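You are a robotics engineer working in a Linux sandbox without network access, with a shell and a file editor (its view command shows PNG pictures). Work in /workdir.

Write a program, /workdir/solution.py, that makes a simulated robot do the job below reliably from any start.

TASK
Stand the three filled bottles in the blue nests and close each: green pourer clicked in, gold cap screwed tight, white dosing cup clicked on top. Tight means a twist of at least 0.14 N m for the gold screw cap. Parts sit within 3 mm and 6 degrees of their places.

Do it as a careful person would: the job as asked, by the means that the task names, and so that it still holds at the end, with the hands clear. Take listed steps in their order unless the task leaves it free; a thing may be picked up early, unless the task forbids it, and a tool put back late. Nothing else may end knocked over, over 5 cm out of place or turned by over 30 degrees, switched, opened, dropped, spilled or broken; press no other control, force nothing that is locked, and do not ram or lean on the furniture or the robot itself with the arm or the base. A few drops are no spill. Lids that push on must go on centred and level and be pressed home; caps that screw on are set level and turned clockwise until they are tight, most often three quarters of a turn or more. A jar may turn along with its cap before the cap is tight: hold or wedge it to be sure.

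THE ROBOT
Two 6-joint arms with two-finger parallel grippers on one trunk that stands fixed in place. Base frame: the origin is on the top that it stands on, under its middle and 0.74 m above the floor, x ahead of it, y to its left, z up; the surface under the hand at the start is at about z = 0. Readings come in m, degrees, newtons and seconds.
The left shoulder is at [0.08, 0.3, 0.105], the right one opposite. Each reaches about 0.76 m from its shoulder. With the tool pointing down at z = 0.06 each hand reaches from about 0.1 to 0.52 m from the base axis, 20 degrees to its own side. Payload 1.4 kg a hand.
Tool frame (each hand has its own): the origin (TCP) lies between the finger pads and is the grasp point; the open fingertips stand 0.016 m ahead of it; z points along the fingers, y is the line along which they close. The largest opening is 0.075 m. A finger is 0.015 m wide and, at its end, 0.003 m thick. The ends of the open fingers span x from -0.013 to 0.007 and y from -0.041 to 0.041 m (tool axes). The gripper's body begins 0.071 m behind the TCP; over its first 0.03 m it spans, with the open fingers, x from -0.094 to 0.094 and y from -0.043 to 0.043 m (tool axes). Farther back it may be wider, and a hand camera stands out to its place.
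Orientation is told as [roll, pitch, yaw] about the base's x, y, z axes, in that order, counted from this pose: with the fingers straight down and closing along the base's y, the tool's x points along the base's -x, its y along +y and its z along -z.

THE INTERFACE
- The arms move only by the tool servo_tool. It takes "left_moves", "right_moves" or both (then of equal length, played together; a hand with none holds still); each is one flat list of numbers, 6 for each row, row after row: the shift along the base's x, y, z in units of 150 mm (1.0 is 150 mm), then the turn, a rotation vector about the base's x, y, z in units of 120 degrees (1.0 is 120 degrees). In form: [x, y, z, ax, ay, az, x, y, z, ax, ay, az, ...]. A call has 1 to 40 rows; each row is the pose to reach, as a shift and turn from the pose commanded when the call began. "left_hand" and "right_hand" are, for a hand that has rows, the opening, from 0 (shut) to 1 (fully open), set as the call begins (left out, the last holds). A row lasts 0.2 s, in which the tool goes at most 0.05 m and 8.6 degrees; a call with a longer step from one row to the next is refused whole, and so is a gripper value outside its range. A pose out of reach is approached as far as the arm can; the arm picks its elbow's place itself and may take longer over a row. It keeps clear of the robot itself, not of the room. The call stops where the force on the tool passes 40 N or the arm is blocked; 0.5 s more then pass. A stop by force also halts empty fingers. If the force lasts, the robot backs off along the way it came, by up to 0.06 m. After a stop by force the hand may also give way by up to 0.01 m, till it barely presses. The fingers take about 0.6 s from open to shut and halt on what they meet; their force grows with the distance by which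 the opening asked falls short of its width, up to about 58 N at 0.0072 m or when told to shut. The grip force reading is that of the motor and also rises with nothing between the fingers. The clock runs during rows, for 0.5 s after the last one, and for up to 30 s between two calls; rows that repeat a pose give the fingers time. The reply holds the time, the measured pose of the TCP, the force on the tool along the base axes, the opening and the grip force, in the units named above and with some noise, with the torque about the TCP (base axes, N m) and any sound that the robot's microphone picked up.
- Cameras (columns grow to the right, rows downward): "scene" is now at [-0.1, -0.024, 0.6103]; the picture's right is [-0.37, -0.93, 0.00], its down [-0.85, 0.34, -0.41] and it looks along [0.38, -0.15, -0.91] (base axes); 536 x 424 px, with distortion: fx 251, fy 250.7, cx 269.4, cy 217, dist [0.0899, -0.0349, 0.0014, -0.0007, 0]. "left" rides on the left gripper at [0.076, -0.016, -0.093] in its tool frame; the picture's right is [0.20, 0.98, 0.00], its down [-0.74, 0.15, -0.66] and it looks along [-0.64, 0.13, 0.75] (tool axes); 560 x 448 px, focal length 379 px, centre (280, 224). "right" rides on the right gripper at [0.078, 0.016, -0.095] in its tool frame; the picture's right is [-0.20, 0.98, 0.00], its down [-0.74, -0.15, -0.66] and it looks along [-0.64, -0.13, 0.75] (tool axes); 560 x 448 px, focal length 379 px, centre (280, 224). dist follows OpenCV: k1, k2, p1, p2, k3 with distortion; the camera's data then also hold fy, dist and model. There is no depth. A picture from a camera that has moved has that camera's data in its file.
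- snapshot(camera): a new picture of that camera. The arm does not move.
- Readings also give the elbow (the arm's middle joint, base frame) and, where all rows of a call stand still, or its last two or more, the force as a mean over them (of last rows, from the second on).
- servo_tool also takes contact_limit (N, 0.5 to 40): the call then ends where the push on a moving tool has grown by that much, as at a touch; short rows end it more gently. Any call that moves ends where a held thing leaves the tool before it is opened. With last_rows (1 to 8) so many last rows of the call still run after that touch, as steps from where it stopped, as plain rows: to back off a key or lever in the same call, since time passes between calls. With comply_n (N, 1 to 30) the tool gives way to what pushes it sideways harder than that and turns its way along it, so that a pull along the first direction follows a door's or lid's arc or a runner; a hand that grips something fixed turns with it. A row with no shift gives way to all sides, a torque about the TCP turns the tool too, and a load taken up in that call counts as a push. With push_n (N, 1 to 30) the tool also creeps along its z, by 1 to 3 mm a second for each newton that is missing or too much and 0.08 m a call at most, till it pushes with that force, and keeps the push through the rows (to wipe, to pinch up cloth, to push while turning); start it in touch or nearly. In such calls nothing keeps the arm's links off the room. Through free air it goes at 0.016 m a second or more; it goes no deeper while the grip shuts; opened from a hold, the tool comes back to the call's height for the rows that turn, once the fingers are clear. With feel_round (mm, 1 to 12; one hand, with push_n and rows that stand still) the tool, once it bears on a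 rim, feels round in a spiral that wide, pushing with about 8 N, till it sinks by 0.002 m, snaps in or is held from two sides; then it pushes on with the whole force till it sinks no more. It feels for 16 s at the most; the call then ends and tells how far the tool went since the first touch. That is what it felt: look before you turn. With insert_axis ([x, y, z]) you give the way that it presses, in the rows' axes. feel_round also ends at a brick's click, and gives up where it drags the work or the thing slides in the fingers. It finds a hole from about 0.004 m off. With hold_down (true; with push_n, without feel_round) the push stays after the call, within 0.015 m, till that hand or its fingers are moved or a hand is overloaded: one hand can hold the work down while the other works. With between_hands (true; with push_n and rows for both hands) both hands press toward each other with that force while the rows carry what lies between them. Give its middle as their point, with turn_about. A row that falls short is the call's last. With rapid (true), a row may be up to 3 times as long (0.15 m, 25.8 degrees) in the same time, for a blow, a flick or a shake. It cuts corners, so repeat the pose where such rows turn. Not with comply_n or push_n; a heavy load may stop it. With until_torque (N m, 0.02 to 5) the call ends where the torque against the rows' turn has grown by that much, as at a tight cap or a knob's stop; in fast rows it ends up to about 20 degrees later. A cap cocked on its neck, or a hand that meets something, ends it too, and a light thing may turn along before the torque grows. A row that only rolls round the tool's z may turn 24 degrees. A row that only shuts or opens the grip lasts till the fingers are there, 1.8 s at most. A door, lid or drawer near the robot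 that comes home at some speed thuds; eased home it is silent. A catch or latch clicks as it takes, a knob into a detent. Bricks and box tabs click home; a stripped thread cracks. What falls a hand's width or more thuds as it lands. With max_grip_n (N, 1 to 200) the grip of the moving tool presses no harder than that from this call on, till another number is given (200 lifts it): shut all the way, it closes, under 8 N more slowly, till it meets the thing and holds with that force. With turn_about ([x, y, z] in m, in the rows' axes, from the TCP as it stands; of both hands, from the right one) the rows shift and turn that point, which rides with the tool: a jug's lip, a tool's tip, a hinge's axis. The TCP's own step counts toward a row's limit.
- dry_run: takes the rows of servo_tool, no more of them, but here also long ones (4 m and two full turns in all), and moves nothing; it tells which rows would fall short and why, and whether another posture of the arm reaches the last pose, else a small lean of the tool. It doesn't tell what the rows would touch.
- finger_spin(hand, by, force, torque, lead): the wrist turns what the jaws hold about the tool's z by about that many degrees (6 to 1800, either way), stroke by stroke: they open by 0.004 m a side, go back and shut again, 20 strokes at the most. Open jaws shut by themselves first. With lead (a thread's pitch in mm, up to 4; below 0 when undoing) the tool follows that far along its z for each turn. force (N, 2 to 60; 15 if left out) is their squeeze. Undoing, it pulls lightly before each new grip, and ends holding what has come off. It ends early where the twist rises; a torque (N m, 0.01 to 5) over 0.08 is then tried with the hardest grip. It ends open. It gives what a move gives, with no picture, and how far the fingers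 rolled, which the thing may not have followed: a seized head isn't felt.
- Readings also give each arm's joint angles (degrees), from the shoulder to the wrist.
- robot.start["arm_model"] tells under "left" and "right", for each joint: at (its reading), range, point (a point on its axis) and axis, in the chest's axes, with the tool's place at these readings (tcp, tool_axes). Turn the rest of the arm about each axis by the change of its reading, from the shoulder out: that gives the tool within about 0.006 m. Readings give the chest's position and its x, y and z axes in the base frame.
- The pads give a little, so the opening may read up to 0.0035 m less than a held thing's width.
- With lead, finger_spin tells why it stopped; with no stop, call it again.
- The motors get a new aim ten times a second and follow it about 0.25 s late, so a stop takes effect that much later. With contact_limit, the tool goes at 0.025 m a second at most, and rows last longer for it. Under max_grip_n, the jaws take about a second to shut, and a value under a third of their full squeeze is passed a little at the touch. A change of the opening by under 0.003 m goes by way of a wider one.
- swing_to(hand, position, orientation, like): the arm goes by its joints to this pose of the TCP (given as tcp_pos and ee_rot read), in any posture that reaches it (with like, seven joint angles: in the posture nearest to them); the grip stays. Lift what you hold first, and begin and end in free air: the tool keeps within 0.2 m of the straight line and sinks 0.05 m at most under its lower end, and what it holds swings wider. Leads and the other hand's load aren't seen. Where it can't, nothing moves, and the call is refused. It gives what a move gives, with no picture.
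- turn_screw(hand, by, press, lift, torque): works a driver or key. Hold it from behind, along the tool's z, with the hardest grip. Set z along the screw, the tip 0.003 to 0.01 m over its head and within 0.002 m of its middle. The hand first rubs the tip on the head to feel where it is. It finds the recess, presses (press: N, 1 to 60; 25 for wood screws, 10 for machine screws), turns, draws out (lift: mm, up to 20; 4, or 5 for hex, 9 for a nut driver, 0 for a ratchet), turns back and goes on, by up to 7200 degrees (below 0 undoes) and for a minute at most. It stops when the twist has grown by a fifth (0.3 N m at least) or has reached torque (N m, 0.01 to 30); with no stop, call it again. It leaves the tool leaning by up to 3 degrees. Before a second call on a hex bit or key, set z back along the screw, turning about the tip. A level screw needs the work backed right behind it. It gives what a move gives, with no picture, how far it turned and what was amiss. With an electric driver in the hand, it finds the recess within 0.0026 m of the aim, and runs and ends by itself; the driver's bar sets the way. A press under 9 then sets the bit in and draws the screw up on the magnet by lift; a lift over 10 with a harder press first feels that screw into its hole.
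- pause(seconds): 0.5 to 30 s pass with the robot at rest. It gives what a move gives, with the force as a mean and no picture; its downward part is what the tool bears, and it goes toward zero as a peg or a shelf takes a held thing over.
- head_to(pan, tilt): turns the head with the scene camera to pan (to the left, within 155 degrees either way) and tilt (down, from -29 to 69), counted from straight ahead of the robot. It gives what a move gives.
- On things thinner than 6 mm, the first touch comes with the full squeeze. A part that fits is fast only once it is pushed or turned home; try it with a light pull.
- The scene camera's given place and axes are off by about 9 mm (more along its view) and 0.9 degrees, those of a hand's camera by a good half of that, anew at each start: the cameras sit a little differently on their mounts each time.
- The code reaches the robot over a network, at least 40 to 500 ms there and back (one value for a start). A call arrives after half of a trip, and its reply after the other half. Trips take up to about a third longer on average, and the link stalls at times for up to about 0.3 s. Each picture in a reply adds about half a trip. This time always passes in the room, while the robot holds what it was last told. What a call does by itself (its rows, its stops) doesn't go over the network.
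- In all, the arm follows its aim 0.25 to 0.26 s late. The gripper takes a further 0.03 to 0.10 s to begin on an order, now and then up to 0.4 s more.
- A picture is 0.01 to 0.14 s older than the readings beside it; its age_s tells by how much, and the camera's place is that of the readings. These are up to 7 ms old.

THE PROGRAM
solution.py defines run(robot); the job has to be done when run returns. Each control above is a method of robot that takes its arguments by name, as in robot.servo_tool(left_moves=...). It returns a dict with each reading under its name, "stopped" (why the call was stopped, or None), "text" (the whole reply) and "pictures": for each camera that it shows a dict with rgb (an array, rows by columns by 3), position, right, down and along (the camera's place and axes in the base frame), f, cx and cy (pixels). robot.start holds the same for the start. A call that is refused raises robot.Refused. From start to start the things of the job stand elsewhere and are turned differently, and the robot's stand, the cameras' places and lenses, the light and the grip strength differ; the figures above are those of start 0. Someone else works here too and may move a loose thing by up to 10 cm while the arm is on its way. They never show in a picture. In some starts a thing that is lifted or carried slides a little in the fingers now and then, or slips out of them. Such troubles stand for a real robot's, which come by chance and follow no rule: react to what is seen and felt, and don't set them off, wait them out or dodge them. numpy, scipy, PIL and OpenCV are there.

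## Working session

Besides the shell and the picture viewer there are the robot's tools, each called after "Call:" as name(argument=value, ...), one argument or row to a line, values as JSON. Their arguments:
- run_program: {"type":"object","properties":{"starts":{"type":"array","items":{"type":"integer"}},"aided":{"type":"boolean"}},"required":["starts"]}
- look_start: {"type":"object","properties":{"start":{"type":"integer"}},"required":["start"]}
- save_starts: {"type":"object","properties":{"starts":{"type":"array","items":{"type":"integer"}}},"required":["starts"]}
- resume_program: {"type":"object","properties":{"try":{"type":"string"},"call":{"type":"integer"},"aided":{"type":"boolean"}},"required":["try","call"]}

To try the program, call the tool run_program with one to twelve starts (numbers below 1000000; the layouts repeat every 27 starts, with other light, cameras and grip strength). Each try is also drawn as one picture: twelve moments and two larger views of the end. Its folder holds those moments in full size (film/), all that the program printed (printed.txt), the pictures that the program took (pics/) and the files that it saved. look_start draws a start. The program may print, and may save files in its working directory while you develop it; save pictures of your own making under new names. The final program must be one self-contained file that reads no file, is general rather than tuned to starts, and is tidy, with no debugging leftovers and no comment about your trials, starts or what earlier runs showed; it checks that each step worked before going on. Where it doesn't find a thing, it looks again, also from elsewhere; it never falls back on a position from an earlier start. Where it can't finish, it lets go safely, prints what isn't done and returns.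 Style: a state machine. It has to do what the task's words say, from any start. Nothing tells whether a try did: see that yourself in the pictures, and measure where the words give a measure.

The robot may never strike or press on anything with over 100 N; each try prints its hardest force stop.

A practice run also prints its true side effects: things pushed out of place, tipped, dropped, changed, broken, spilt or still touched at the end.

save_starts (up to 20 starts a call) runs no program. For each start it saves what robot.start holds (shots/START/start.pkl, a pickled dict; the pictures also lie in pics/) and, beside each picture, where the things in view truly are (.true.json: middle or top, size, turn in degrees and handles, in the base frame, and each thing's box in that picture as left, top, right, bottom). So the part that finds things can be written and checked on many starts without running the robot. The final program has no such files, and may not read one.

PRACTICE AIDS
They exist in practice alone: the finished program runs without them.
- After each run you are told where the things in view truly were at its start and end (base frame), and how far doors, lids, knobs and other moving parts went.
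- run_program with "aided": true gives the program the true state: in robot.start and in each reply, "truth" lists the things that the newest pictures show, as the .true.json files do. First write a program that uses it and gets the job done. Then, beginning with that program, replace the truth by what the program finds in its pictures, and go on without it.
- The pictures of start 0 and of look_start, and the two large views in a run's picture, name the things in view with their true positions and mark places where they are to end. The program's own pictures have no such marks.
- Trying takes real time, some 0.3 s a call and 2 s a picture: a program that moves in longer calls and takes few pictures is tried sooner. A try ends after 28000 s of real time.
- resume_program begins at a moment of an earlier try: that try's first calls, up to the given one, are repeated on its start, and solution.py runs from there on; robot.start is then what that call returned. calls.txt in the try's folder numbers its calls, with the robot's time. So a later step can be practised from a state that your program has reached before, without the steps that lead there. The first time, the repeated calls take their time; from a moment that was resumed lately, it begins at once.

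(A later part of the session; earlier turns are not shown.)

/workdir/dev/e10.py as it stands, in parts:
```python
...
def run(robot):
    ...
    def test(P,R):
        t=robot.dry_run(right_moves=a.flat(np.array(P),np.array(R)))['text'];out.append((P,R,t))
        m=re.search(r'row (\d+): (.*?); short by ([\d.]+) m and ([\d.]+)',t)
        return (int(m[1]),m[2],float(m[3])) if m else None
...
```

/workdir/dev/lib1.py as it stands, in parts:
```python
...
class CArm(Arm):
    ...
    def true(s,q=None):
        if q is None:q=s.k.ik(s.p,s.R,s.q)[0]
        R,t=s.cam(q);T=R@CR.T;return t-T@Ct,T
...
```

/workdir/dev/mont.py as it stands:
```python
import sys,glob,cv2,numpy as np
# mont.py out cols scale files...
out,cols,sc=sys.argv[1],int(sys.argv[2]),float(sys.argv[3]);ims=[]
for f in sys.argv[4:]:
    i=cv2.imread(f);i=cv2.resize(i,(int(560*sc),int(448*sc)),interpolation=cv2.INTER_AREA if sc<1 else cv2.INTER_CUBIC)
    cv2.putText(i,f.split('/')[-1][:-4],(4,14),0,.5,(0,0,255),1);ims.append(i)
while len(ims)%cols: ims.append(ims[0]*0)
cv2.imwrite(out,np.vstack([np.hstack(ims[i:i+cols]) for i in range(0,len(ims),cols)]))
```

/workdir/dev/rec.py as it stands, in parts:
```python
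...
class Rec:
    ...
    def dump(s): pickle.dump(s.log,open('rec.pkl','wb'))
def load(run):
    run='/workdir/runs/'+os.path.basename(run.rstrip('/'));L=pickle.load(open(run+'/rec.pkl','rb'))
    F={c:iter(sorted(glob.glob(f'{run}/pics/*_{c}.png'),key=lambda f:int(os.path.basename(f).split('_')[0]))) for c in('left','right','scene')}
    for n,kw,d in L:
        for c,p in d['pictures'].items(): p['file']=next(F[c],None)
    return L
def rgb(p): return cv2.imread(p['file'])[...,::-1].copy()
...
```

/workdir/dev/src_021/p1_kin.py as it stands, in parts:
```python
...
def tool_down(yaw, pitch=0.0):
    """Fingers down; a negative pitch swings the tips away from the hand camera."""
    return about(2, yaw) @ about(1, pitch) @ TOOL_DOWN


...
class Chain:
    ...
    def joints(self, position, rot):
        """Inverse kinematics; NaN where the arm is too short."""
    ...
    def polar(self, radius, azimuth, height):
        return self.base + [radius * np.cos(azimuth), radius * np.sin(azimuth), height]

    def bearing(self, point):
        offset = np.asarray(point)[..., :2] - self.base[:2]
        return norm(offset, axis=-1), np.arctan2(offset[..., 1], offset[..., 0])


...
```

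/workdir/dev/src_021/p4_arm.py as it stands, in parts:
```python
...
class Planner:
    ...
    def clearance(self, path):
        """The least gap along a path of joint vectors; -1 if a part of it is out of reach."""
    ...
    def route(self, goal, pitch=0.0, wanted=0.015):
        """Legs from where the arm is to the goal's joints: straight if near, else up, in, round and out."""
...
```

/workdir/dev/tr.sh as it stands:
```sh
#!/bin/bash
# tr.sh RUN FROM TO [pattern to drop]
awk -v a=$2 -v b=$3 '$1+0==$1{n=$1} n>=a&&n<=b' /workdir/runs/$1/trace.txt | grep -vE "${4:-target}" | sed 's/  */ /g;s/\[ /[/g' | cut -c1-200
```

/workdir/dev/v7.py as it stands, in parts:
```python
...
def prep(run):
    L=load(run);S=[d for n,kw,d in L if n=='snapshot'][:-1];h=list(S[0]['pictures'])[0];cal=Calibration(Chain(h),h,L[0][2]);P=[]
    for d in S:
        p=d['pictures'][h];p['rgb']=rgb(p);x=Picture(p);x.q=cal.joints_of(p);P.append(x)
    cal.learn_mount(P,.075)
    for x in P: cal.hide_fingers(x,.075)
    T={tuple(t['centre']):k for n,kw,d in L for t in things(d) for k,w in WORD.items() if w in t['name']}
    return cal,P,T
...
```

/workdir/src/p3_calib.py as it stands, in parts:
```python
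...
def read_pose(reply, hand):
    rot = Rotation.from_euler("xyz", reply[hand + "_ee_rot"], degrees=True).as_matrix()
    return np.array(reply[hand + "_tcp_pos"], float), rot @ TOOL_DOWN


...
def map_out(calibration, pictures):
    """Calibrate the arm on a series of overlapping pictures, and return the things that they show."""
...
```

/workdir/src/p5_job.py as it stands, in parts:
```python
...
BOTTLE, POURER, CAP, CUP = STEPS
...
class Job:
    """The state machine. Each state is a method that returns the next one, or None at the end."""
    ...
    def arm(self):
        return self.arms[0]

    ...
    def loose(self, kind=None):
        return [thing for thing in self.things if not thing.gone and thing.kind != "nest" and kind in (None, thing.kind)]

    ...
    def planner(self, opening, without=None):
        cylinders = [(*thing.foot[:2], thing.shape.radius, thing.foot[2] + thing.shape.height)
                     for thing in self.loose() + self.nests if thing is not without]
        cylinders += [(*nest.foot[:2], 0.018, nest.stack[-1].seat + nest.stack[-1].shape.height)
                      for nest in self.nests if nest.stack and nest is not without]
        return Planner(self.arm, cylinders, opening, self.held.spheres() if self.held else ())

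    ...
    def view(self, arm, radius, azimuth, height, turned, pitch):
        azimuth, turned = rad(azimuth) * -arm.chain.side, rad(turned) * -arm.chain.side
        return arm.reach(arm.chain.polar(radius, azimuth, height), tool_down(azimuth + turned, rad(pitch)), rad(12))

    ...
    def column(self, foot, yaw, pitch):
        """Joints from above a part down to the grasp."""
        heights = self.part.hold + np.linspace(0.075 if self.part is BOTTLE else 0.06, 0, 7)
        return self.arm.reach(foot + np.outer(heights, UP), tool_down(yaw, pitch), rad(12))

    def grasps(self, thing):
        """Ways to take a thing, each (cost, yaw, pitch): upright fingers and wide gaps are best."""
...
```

```bash
cd /workdir; for d in runs/023*; do echo $d $(ls $d/pics | wc -l) "$(tail -n1 $d/trace.txt | cut -c1-90)" "$(tail -n2 $d/printed.txt | cut -c1-150)"; done; dmesg 2>/dev/null | grep -iE "oom|killed" | tail -5; python dev/summ.py 023 024
```

```text
runs/023_start0 214  484   705 == approach screw cap tcp[ 175.1 -223.2  140.3] bottle0 pourer0 cap2 cup3 
runs/023_start1 196  473   792   turned side 1 yaw -75 Tz 0.05 F[  1.6 -11.4 -17.6] off [  -0.6    9.7 -112.3] 
runs/023_start15 248  512   722 == approach pourer tcp[ 106.5 -592.8   96.6] bottle1 pourer2 cap3 cup3 approach: no clear way to a bottle
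approach: no clear way to a bottle
runs/023_start16 184  436   744 == screw screw cap tcp[150.9 351.6 143.9] bottle1 pourer1 cap1 cup3 approach: no clear way to a bottle
inspect: left hand out of reach, approached as far as the arm can: row 3 (row 3: joint 4 at its end (1 is at the shoulder); short by 0.004 m and 0.0 d
runs/023_start22 214  537   746   turned side 9 yaw -4 Tz 0.04 F[0.5 0.1 0.3] off [  -0.1   -0.6 -112.3] op 0.0 approach: no clear way to a screw cap
recover: right hand out of reach, approached as far as the arm can: row 1 (row 1: joint 4 at its end (1 is at the shoulder); short by 0.005 m and 1.0 
runs/023_start8 218  493   736   range [  10.8 -114.2] 
023_start0 [search] B B B P P P Cs4Ts Cs4Ts turn [541, 537]
023_start1  B B B P P P(-10) CsssTs Cwss turn [533, 474]
023_start15  B[search] B[rec][rec][rec][rec][rec][rec][rec][rec][rec] P P[down] P[down] P[down] P P[down] P[down] P[down] turn 
     !! approach: no clear way to a bottle
     !! approach: no clear way to a bottle
     !! approach: no clear way to a bottle
     !! approach: no clear way to a bottle
     !! approach: no clear way to a bottle
     !! approach: no clear way to a bottle
     !! approach: no clear way to a bottle
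     !! approach: no clear way to a bottle
     !! approach: no clear way to a bottle
023_start16  B B[rec][rec][rec][rec][rec][rec][rec][rec][rec][rec] P P Cs8Ts[rec]Ts Cww turn [540, 0]
     !! approach: no clear way to a bottle
     !! approach: no clear way to a bottle
     !! approach: no clear way to a bottle
     !! approach: no clear way to a bottle
     !! approach: no clear way to a bottle
     !! approach: no clear way to a bottle
     !! approach: no clear way to a bottle
     !! approach: no clear way to a bottle
     !! inspect: left hand out of reach, approached as far as the arm can: row 3 (row 3: joint 4 at its end (1 is at the shoulder); short by 0.004 m and 0.0 degrees)
023_start22  B[search] Bww B(-20)ww^ P P P Cs4Ts[rec][rec] Cs4 turn [540, 484]
     !! approach: no clear way to a screw cap
     !! recover: right hand out of reach, approached as far as the arm can: row 1 (row 1: joint 4 at its end (1 is at the shoulder); short by 0.005 m and 1.0 degrees)
023_start8  B B B P P P C[search] Cs6Ts Cs4 turn [0, 540, 344]
024_start8  B B B P P P Cs4Ts Cs4Ts[rec][rec][rec] Cs4Ts D D D[down] D[down] D[down] D[down] Dw turn [540, 540, 536]
     !! approach: right hand out of reach, approached as far as the arm can: row 3 (row 3: joint 4 at its end (1 is at the shoulder); short by 0.009 m and 3.0 degrees)
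     !! recover: right hand out of reach, approached as far as the arm can: row 1 (row 1: joint 4 at its end (1 is at the shoulder); short by 0.004 m and 1.0 degrees)
     !! recover: right hand out of reach, approached as far as the arm can: row 1 (row 1: joint 4 at its end (1 is at the shoulder); short by 0.006 m and 1.0 degrees)
```

```bash
cd /workdir && for r in 023_start15 023_start16; do dev/tr.sh $r 0 2000 "target|lower|press|align|turned|range|!!" | awk '!/recover|choose/' | uniq -f2 | head -24|cut -c1-150; echo; done; python - <<'EOF'
import json,glob
for s in (15,16,22,5,11,19,21,23):
    T=set()
    for f in glob.glob(f'/workdir/shots/{s}/**/*.true.json',recursive=True):
        d=json.load(open(f));d=d['things'] if isinstance(d,dict) else d
        T|={tuple(t['centre'][:2]) for t in d if 'amber' in t['name']}
    print(s,T)
EOF
```

```text
 0 0 == survey tcp[67.9 -571.4 117. ] bottle0 pourer0 cap0 cup0
 43 64 == approach bottle tcp[194.2 -456. 188.7] bottle3 pourer3 cap3 cup3
 51 84 == pick bottle tcp[157. -15.2 121.8] bottle3 pourer3 cap3 cup3
 53 86 grasp m0.71 s1.00 moved [0.4 -1.4 1.7] in tool [1.7 -1.5 50.6] op 0.06 yaw -0 pitch 0 r 0.302
 58 93 gripped m0.96 s0.65 moved [1.8 -0.8 0.2] in tool [-0.4 -1.6 49.1] op 0.0345 yaw 0 pitch 0 r 0.300
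 59 96 == carry bottle tcp[159.3 -17.9 116. ] bottle2 pourer3 cap3 cup3
 69 110 == insert bottle tcp[137. -346.2 92.9] bottle2 pourer3 cap3 cup3
 85 127 == inspect bottle tcp[137.9 -347.6 60. ] bottle2 pourer3 cap3 cup3
 87 130 mounted m0.82 [1.7 0.5 8.5] own [2.1 -0.7 6.7] T[amber [0.145, -0.35, 0.055] yaw150 tilt0 z0.008]
 87 130 == approach bottle tcp[139.9 -348.3 129.5] bottle2 pourer3 cap3 cup3
 100 146 == search bottle tcp[-62.6 -93.6 124.1] bottle1 pourer3 cap3 cup3
 106 152 == approach bottle tcp[8. -107. 189.4] bottle2 pourer3 cap3 cup3
 112 162 == pick bottle tcp[-60.2 -94.7 124.5] bottle2 pourer3 cap3 cup3
 114 164 grasp m0.76 s1.00 moved [3.6 -1.1 5.5] in tool [3.6 1.1 48. ] op 0.0601 yaw 59 pitch 0 r 0.239
 117 169 gripped m0.99 s0.63 moved [-0. -0.3 -0.3] in tool [0.3 0.5 50.1] op 0.0342 yaw 60 pitch 0 r 0.237
 118 172 == carry bottle tcp[-61.1 -94.9 122.2] bottle1 pourer3 cap3 cup3
 128 187 == insert bottle tcp[135.5 -248.6 96.3] bottle1 pourer3 cap3 cup3
 142 202 == inspect bottle tcp[136.1 -247.4 57.6] bottle1 pourer3 cap3 cup3
 144 205 mounted m1.00 [0. 0.2 9.8] own [2.3 -0.1 6.4] T[amber [0.145, -0.25, 0.055] yaw124 tilt0 z0.008]
 144 205 == approach bottle tcp[136. -247. 127.3] bottle1 pourer3 cap3 cup3
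 147 211 == approach bottle tcp[139.6 -247.4 149. ] bottle1 pourer3 cap3 cup3
 150 217 == approach bottle tcp[140.8 -248.8 149.2] bottle1 pourer3 cap3 cup3
 153 223 == approach bottle tcp[140.9 -248.2 149.3] bottle1 pourer3 cap3 cup3
 156 228 == approach bottle tcp[141.1 -247.9 149.3] bottle1 pourer3 cap3 cup3

 0 0 == survey tcp[398.5 296.1 124.2] bottle0 pourer0 cap0 cup0
 43 77 == approach bottle tcp[193.1 450.3 188.5] bottle3 pourer3 cap3 cup3
 51 98 == pick bottle tcp[140.1 19.9 120.8] bottle3 pourer3 cap3 cup3
 53 102 grasp m0.95 s1.00 moved [-0.4 0.1 -1.1] in tool [0.3 0.2 53.6] op 0.0601 yaw 0 pitch 0 r 0.292
 59 111 gripped m0.98 s0.62 moved [-0.6 -0.7 -0.4] in tool [0.8 -1.6 49.9] op 0.0342 yaw 0 pitch 0 r 0.293
 60 114 == carry bottle tcp[140.2 17. 112.5] bottle2 pourer3 cap3 cup3
 68 128 == insert bottle tcp[146.3 249.1 94. ] bottle2 pourer3 cap3 cup3
 82 147 == inspect bottle tcp[147.3 249.8 55.1] bottle2 pourer3 cap3 cup3
 84 149 mounted m0.99 [0. -0.3 6.5] own [0.3 -0.2 6. ] T[amber [0.155, 0.25, 0.055] yaw-162 tilt0 z0.008]
 84 149 == approach bottle tcp[148.2 249.2 126.3] bottle2 pourer3 cap3 cup3
 92 163 == pick bottle tcp[318.2 1. 127. ] bottle2 pourer3 cap3 cup3
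 94 166 grasp m0.94 s1.00 moved [1. -1.4 -3.1] in tool [-2.1 0. 50.9] op 0.0601 yaw 0 pitch 0 r 0.395
 98 173 gripped m0.96 s0.62 moved [-0.5 -0.9 0. ] in tool [1.6 -1. 48. ] op 0.034 yaw 0 pitch 0 r 0.398
 99 176 == carry bottle tcp[320.8 -4.5 107.8] bottle1 pourer3 cap3 cup3
 107 193 == insert bottle tcp[147.1 350.7 93.5] bottle1 pourer3 cap3 cup3
 125 216 == inspect bottle tcp[148. 350. 53.9] bottle1 pourer3 cap3 cup3
 127 219 mounted m0.99 [-0.3 0.2 8.4] own [0.3 1.3 6. ] T[amber [0.155, 0.351, 0.055] yaw-160 tilt0 z0.008]
 127 219 == approach bottle tcp[148.6 349.4 127.4] bottle1 pourer3 cap3 cup3
 130 226 == approach bottle tcp[150.1 349.6 149. ] bottle1 pourer3 cap3 cup3
 133 232 == approach bottle tcp[150.5 349.3 149.2] bottle1 pourer3 cap3 cup3
 136 239 == approach bottle tcp[151.2 348.9 149.6] bottle1 pourer3 cap3 cup3
 139 245 == approach bottle tcp[151.7 348.5 149.6] bottle1 pourer3 cap3 cup3
 142 251 == approach bottle tcp[151.6 348.5 149.8] bottle1 pourer3 cap3 cup3
 145 257 == approach bottle tcp[151.7 348.6 149.9] bottle1 pourer3 cap3 cup3

15 {(0.047, 0.116), (0.162, -0.018), (-0.055, -0.099)}
16 {(0.046, -0.093), (0.33, 0.002)}
22 set()
5 {(0.051, -0.076), (0.178, 0.099)}
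11 {(0.103, 0.063), (0.214, -0.068), (0.008, -0.093)}
19 {(0.056, -0.079), (0.32, -0.03), (0.293, 0.051)}
21 {(0.13, -0.014), (0.074, 0.07), (0.202, 0.132)}
23 {(0.206, 0.016), (0.055, 0.072), (0.287, 0.018)}
```

```bash
cd /workdir && f=$(ls shots/15/pics/*scene.png shots/16/pics/*scene.png shots/5/pics/*scene.png shots/21/pics/*scene.png); python dev/mont.py dev/m0.png 2 1.3 $f; ls shots/15/pics
```

```text
000_left.json
000_left.png
000_left.true.json
000_right.json
000_right.png
000_right.true.json
000_scene.json
000_scene.png
000_scene.true.json
```

View /workdir/runs/024_start8/film.png

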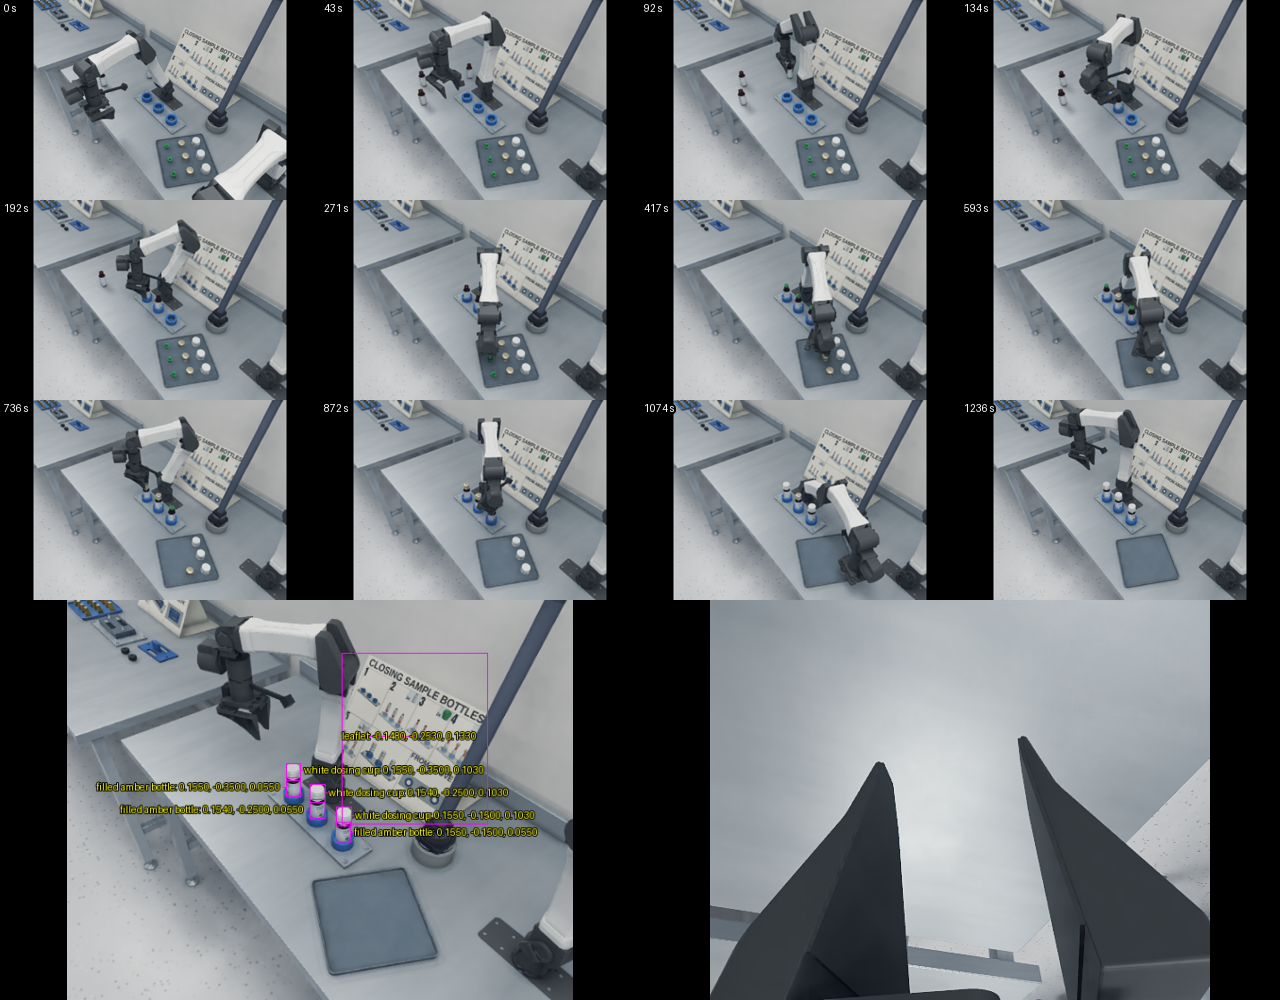

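```bash
cd /workdir/dev && cat > pl.py <<'EOF'
"""offline job with a surveyed map and a robot that accepts everything"""
from v7 import *
import p5_job as J
from p5_job import *
J.trace=lambda *a:None
def job_for(run):
    fn=f'/tmp/map_{run}.pkl'
    if not os.path.exists(fn):
        cal,P,T=prep(run);th=map_out(cal,P)
        for t in th:t.fits=[None]*len(t.fits)
        pickle.dump((cal,th),open(fn,'wb'))
    cal,th=pickle.load(open(fn,'rb'))
    class R:start=load(run)[0][2]
    R.start['pictures']['scene']['rgb']=rgb(R.start['pictures']['scene'])
    j=Job(R);j.arm.calibration=cal;j.things=th;j.nests=[t for t in th if t.kind=='nest'];j.arm.q=j.view(j.arm,.2,0,.17,0,0);return j
if __name__=='__main__':
  for run in('018_start15','019_start16'):
    j=job_for(run);j.part=BOTTLE
    for t in j.loose('bottle'):
        W=j.grasps(t);r,az=j.arm.chain.bearing(t.foot);print(run,t.foot,'r',r.round(3),len(W))
        pl=j.planner(.06,without=t)
        print('  gaps',[(k,int(1e3*pl.clearance(j.column(t.foot,az+rad(k),0)))) for k in range(-105,106,15)])
        print('  route',[(int(deg(y-az)),int(deg(p)),j.planner(.06).route(j.column(t.foot,y,p)[0]) is not None) for c,y,p in sorted(W)[:6]])
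EOF
python pl.py; python - <<'EOF'
import json
print([tuple(round(x,2) for x in json.load(open(f'/workdir/shots/{s}/pics/000_scene.json'))['position']) for s in range(0,27,2)])
EOF
```

```text
018_start15 [ 0.16 -0.02 -0.  ] r 0.3 62
  gaps [(-105, 50), (-90, 39), (-75, 35), (-60, 40), (-45, 53), (-30, 66), (-15, 69), (0, 62), (15, 58), (30, 55), (45, 55), (60, 59), (75, 53), (90, 50), (105, 53)]
  route [(0, 0, True), (-14, 0, True), (14, 0, True), (-29, 0, True), (30, 0, True), (-45, 0, True)]
018_start15 [-0.06 -0.09  0.  ] r 0.241 31
  gaps [(-105, 0), (-90, -15), (-75, -28), (-60, -33), (-45, -28), (-30, -33), (-15, -24), (0, -12), (15, -2), (30, 0), (45, 7), (60, 15), (75, 2), (90, -15), (105, -30)]
  route [(60, 0, True), (45, 0, True), (60, -10, True), (15, -10, True), (45, -10, True), (0, -29, True)]
018_start15 [ 0.04  0.13 -0.  ] r 0.428 37
  gaps [(-105, 37), (-90, 37), (-75, 27), (-60, 5), (-45, -5), (-30, -7), (-15, 1), (0, 6), (15, 7), (30, 7), (45, 1), (60, -2), (75, -2), (90, -5), (105, -6)]
  route [(-75, 0, False), (-90, 0, False), (-105, 0, False), (0, 0, False), (14, -10, False), (14, 0, False)]
019_start16 [0.14 0.02 0.  ] r 0.292 58
  gaps [(-105, 34), (-90, 33), (-75, 33), (-60, 42), (-45, 42), (-30, 40), (-15, 41), (0, 44), (15, 49), (30, 54), (45, 40), (60, 26), (75, 18), (90, 19), (105, 29)]
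  route [(0, 0, True), (-14, 0, True), (14, 0, True), (-29, 0, True), (29, 0, True), (-45, 0, True)]
019_start16 [ 0.32  0.   -0.  ] r 0.394 68
  gaps [(-105, 82), (-90, 92), (-75, 94), (-60, 94), (-45, 98), (-30, 106), (-15, 104), (0, 90), (15, 80), (30, 78), (45, 80), (60, 78), (75, 82), (90, 92), (105, 107)]
  route [(0, 0, True), (-15, 0, True), (15, 0, True), (-29, 0, True), (29, 0, True), (-44, 0, True)]
019_start16 [ 0.03 -0.09  0.  ] r 0.392 25
  gaps [(-105, -15), (-90, -13), (-75, -14), (-60, -11), (-45, -5), (-30, 2), (-15, 6), (0, -10), (15, -22), (30, -37), (45, -38), (60, -25), (75, -7), (90, 9), (105, 5)]
  route [(-14, 0, False), (-29, -10, False), (90, 0, False), (105, 0, False), (-14, -10, False), (-45, -10, False)]
[(-0.1, -0.02, 0.61), (-0.48, -0.75, 0.78), (-0.72, -1.61, 0.72), (-0.06, 0.8, 1.05), (0.64, 0.37, 0.84), (-0.25, -0.71, 0.89), (-0.5, 0.32, 0.84), (-0.36, 0.44, 0.81), (0.5, 0.79, 0.97), (-0.13, -0.38, 1.1), (-0.49, -1.25, 0.6), (0.02, -1.11, 0.35), (-0.43, 0.43, 0.78), (-0.36, -0.66, 0.85)]
```

View /workdir/dev/m0.png

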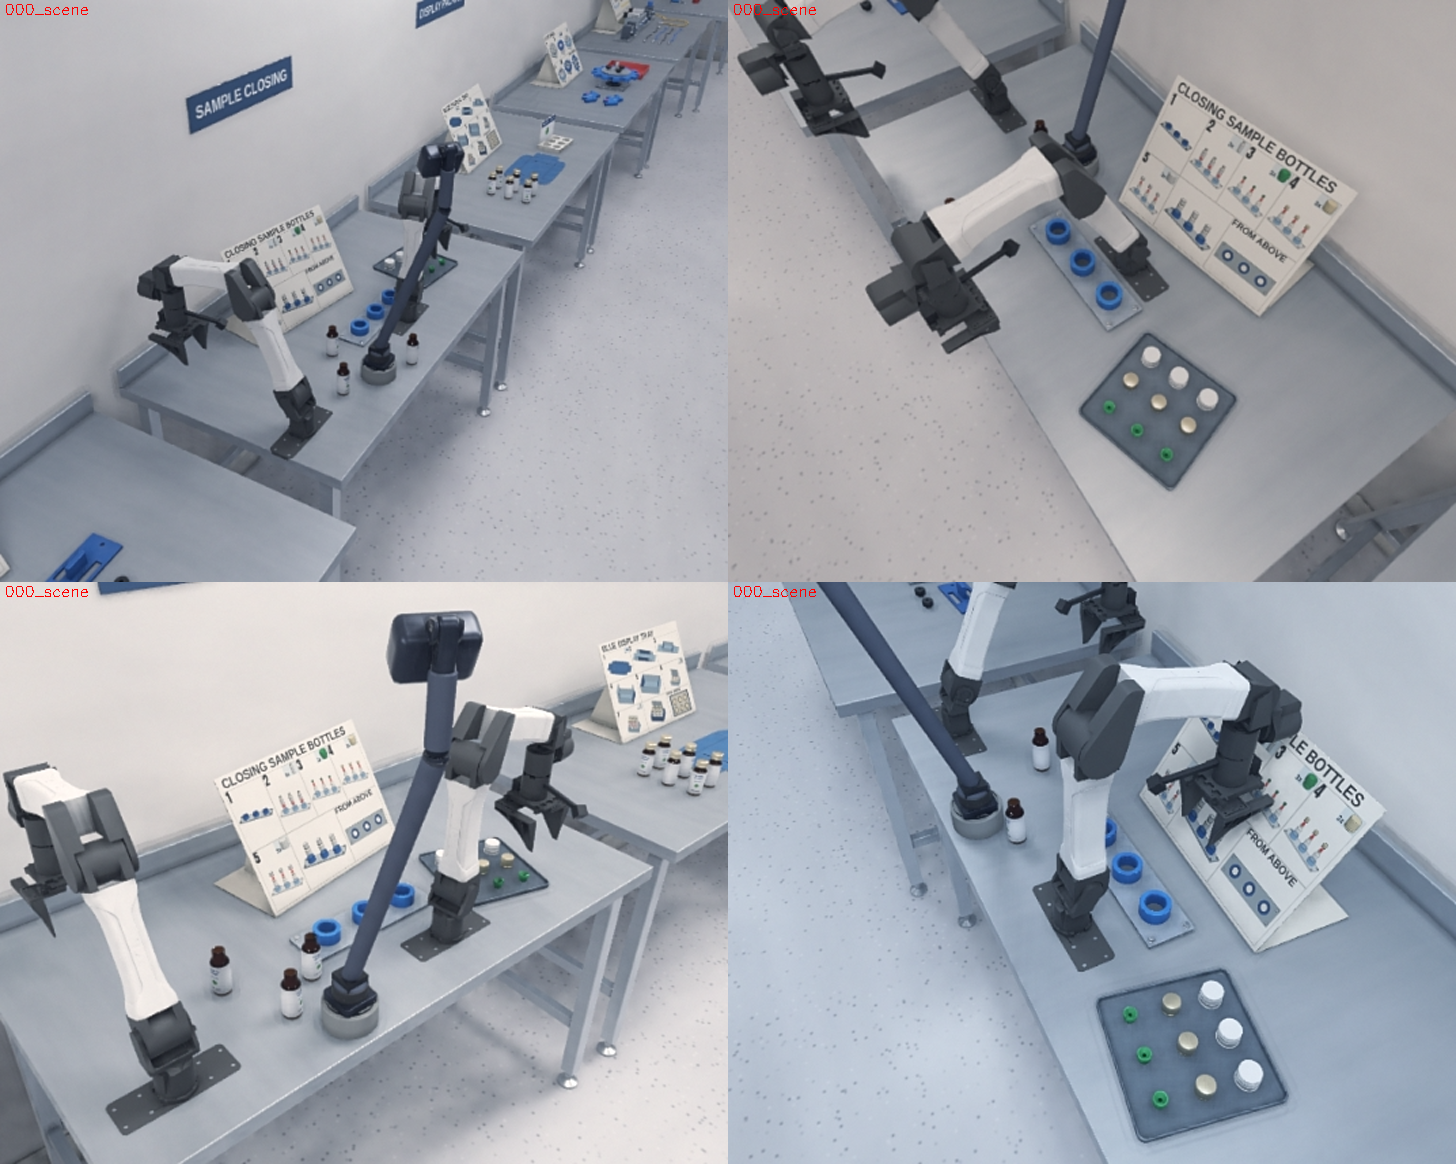

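```bash
cd /workdir/dev && ./tr.sh 024_start8 0 2000 "target|lower|press|turned|range|align|gras|moun" | grep -E "dosing|!!" | grep -vE "choose" | cut -c1-130 | head -32; python - <<'EOF'
from rec import *
import collections,re
L=load('024_start8')
for i,(n,kw,d) in enumerate(L):
    if n=='dry_run' and i>560 and i<640: print(i,len(kw['right_moves'])//6,d.get('text',d.get('refused'))[:200].replace('\n',' | '))
EOF
```

```text
!! approach: right hand out of reach, approached as far as the arm can: row 3 (row 3: joint 4 at its end (1 is at the shoulder); s
!! recover: right hand out of reach, approached as far as the arm can: row 1 (row 1: joint 4 at its end (1 is at the shoulder); sh
!! recover: right hand out of reach, approached as far as the arm can: row 1 (row 1: joint 4 at its end (1 is at the shoulder); sh
 573 921 == approach dosing cup tcp[160.3 -151.7 142. ] bottle0 pourer0 cap0 cup3
 581 932 == pick dosing cup tcp[153.3 12.8 89.9] bottle0 pourer0 cap0 cup3
 588 944 == carry dosing cup tcp[156.3 9.9 96.8] bottle0 pourer0 cap0 cup2
 594 953 == insert dosing cup tcp[155.1 -154. 151.3] bottle0 pourer0 cap0 cup2
 613 975 == inspect dosing cup tcp[155.6 -153. 114.3] bottle0 pourer0 cap0 cup2
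 615 977 == approach dosing cup tcp[155.5 -152.1 140.3] bottle0 pourer0 cap0 cup2
 623 988 == pick dosing cup tcp[184.6 68.3 92.2] bottle0 pourer0 cap0 cup2
 632 1002 == carry dosing cup tcp[188.2 67.8 96.2] bottle0 pourer0 cap0 cup1
 638 1017 == insert dosing cup tcp[152.7 -352.4 149.3] bottle0 pourer0 cap0 cup1
 656 1039 == inspect dosing cup tcp[153.8 -352.1 112.3] bottle0 pourer0 cap0 cup1
 658 1040 == approach dosing cup tcp[155.6 -352.8 141.3] bottle0 pourer0 cap0 cup1
 665 1053 == pick dosing cup tcp[218.1 126.5 91.6] bottle0 pourer0 cap0 cup1
 674 1066 == carry dosing cup tcp[217.8 128.4 98.8] bottle0 pourer0 cap0 cup0
 674 1066 == set_down dosing cup tcp[217.8 128.4 98.8] bottle0 pourer0 cap0 cup0
 682 1078 == approach dosing cup tcp[216.6 127.6 94.1] bottle0 pourer0 cap0 cup1
 686 1082 == pick dosing cup tcp[216.1 127.6 87.5] bottle0 pourer0 cap0 cup1
 695 1096 == carry dosing cup tcp[221.6 125.6 98.3] bottle0 pourer0 cap0 cup0
 695 1096 == set_down dosing cup tcp[221.6 125.6 98.3] bottle0 pourer0 cap0 cup0
 706 1112 == approach dosing cup tcp[217.9 124.7 100.1] bottle0 pourer0 cap0 cup1
 710 1115 == pick dosing cup tcp[215.4 123.9 87.7] bottle0 pourer0 cap0 cup1
 719 1129 == carry dosing cup tcp[220.8 123.2 99.7] bottle0 pourer0 cap0 cup0
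 719 1129 == set_down dosing cup tcp[220.8 123.2 99.7] bottle0 pourer0 cap0 cup0
 727 1140 == approach dosing cup tcp[218.2 122. 94.3] bottle0 pourer0 cap0 cup1
 731 1144 == pick dosing cup tcp[217.2 124.7 89.4] bottle0 pourer0 cap0 cup1
 738 1156 == carry dosing cup tcp[220.7 124.9 96.1] bottle0 pourer0 cap0 cup0
 738 1156 == set_down dosing cup tcp[220.7 124.9 96.1] bottle0 pourer0 cap0 cup0
 749 1170 == approach dosing cup tcp[219.2 121.9 96.2] bottle0 pourer0 cap0 cup1
 753 1173 == pick dosing cup tcp[220.3 121.5 91.9] bottle0 pourer0 cap0 cup1
 762 1187 == carry dosing cup tcp[221.3 119.9 96.8] bottle0 pourer0 cap0 cup0
574 11 every row is in reach
589 10 every row is in reach
616 13 every row is in reach
633 21 every row is in reach
```

```bash
cd /workdir/dev && cat > g3.py <<'EOF'
from pl import *
j=job_for('018_start15');ch=j.arm.chain
print([(a['at'],a['range']) for a in load('018_start15')[0][2]['arm_model']['right']['joints']] if 'joints' in load('018_start15')[0][2]['arm_model']['right'] else load('018_start15')[0][2]['arm_model']['right'].keys())
L=load('018_start15');print(L[0][2]['right_joint angles'],deg(ch.joints(*read_pose(L[0][2],'right'))))
for r in(.085,.095,.11):
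  for z in(.13,.14,.15):
    print(r,z,[(t,int(deg(ch.joints(ch.polar(r,0.5,z),tool_down(.5+rad(t)))[3]).round())) for t in(-60,-45,-30,-15,0)],'shoulder',deg(ch.joints(ch.polar(r,.5,z),tool_down(.5))[1]).round(),'pitch-5',deg(ch.joints(ch.polar(r,.5,z),tool_down(.5,rad(-5)))[3]).round())
print([ch.bearing(n.foot)[0] for n in j.nests])
EOF
python g3.py; grep -h "insert" ../runs/023_start15/trace.txt ../runs/023_start16/trace.txt | cut -c1-80;  ./tr.sh 023_start22 380 470 "target|lower|press|align|gras|moun|range" | cut -c1-140 | tail -14
```

```text
dict_keys(['at', 'range', 'point', 'axis', 'slides', 'tcp', 'tool_axes'])
[-79.0, 1.1, 0.0, 105.4, 73.6, 90.3, -78.7] [-79.01   1.05  15.44 -16.43  -0.29  78.71]
0.085 0.13 [(-60, -2), (-45, -3), (-30, -4), (-15, -4), (0, -4)] shoulder -32.0 pitch-5 -6.0
0.085 0.14 [(-60, 0), (-45, -1), (-30, -2), (-15, -2), (0, -2)] shoulder -32.0 pitch-5 -4.0
0.085 0.15 [(-60, 2), (-45, 1), (-30, 0), (-15, 0), (0, 0)] shoulder -31.0 pitch-5 -2.0
0.095 0.13 [(-60, -4), (-45, -4), (-30, -5), (-15, -5), (0, -6)] shoulder -30.0 pitch-5 -7.0
0.095 0.14 [(-60, -1), (-45, -2), (-30, -3), (-15, -3), (0, -3)] shoulder -29.0 pitch-5 -5.0
0.095 0.15 [(-60, 1), (-45, 0), (-30, -1), (-15, -1), (0, -1)] shoulder -29.0 pitch-5 -3.0
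0.11 0.13 [(-60, -5), (-45, -6), (-30, -7), (-15, -7), (0, -7)] shoulder -26.0 pitch-5 -9.0
0.11 0.14 [(-60, -3), (-45, -4), (-30, -5), (-15, -5), (0, -5)] shoulder -26.0 pitch-5 -7.0
0.11 0.15 [(-60, -1), (-45, -2), (-30, -3), (-15, -3), (0, -3)] shoulder -26.0 pitch-5 -5.0
[np.float64(0.17081279841823288), np.float64(0.09317857262929226), np.float64(0.09052533349683342)]
  69   110 == insert bottle tcp[ 137.  -346.2   92.9] bottle2 pourer3 cap3 cup3
 128   187 == insert bottle tcp[ 135.5 -248.6   96.3] bottle1 pourer3 cap3 cup3
 194   292 == insert pourer tcp[ 137.3 -346.3  139.5] bottle1 pourer2 cap3 cup3
 237   350 == insert pourer tcp[ 136.7 -247.5  141.7] bottle1 pourer1 cap3 cup3
 287   417 == insert pourer tcp[ 134.8 -247.6  139.8] bottle1 pourer1 cap3 cup3
 335   483 == insert pourer tcp[ 137.8 -246.6  142.3] bottle1 pourer1 cap3 cup3
 390   554 == insert pourer tcp[ 138.1 -247.1  141.8] bottle1 pourer1 cap3 cup3
 437   621 == insert pourer tcp[ 135.3 -247.4  139.1] bottle1 pourer1 cap3 cup3
 483   686 == insert pourer tcp[ 136.3 -247.4  141.3] bottle1 pourer1 cap3 cup3
  68   128 == insert bottle tcp[146.3 249.1  94. ] bottle2 pourer3 cap3 cup3
 107   193 == insert bottle tcp[147.1 350.7  93.5] bottle1 pourer3 cap3 cup3
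 178   321 == insert pourer tcp[144.8 249.7 139.1] bottle1 pourer2 cap3 cup3
 212   377 == insert pourer tcp[146.4 348.8 139.2] bottle1 pourer1 cap3 cup3
 253   439 == insert screw cap tcp[146.  248.3 143.9] bottle1 pourer1 cap2 cup3
 417   712 == insert screw cap tcp[147.5 349.6 143.7] bottle1 pourer1 cap1 cup3
 402 594 turned side 1 yaw -6 Tz 0.04 F[1.7 -1.7 -0.1] off [-0.6 6.3 -113. ] op 0.0264 T rel 203 bottle -144 tilt 3 z 0.089
 405 597 turned side 9 yaw -6 Tz -0.02 F[-1.7 -0.1 -0.2] off [5.1 -0.6 -112.7] op 0.0427 T rel 203 bottle -144 tilt 0 z 0.089
 405 597 == inspect screw cap tcp[197.9 -302.2 112.3] bottle0 pourer0 cap2 cup3
 407 599 == choose screw cap tcp[185. -302.3 143.2] bottle0 pourer0 cap2 cup3
 407 599 == approach screw cap tcp[185. -302.3 143.2] bottle0 pourer0 cap2 cup3
!! approach: no clear way to a screw cap
 447 599 == recover screw cap tcp[185. -302.3 143.2] bottle0 pourer0 cap2 cup3
!! recover: right hand out of reach, approached as far as the arm can: row 1 (row 1: joint 4 at its end (1 is at the shoulder); short by 0.0
 448 605 == recover screw cap tcp[184.7 -302.6 143.2] bottle0 pourer0 cap2 cup3
 451 608 == choose screw cap tcp[193.9 -304.3 146.2] bottle0 pourer0 cap2 cup3
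 451 608 == approach screw cap tcp[193.9 -304.3 146.2] bottle0 pourer0 cap2 cup3
 459 618 == pick screw cap tcp[160.1 -500.6 87.4] bottle0 pourer0 cap2 cup3
 466 626 gripped m0.98 s0.48 moved [0.9 -0.8 0.2] in tool [-0.9 -0.6 20.7] op 0.0265 yaw 30 pitch 0 r 0.223
 467 628 == carry screw cap tcp[158.5 -500.5 92.2] bottle0 pourer0 cap1 cup3
```

```bash
cd /workdir/dev && ./tr.sh 023_start15 237 252 "zzz" | cut -c1-120; ls ../runs/023_start15/pics/*png | sed -n '50,60p' | tr '\n' ' '; python mont.py m0.png 3 1 $(ls ../runs/023_start15/pics/*_right.png | sed -n '49p;53p;56p')
```

```text
 237 350 == insert pourer tcp[136.7 -247.5 141.7] bottle1 pourer1 cap3 cup3
 238 350 target nest m0.56 s0.72 rel nest [0.3 0.2 1.2]
 240 351 target nest m0.56 s0.72 rel nest [0.1 -0.2 1.4]
 242 352 target nest m0.57 s0.72 rel nest [0.1 -0. 1.4]
 244 354 target nest m0.56 s0.72 rel nest [0.1 -0. 1.4]
 246 355 target nest m0.57 s0.72 rel nest [0.1 -0. 1.4]
 248 356 target nest m0.57 s0.72 rel nest [0.1 -0. 1.4]
 250 357 target nest m0.57 s0.72 rel nest [0.1 -0. 1.4]
 252 359 target nest m0.56 s0.72 rel nest [0.1 -0. 1.4]
../runs/023_start15/pics/281_right.png ../runs/023_start15/pics/283_right.png ../runs/023_start15/pics/285_right.png ../runs/023_start15/pics/287_right.png ../runs/023_start15/pics/289_right.png ../runs/023_start15/pics/298_right.png ../runs/023_start15/pics/306_right.png ../runs/023_start15/pics/310_right.png ../runs/023_start15/pics/313_right.png ../runs/023_start15/pics/319_right.png ../runs/023_start15/pics/328_right.png 
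```

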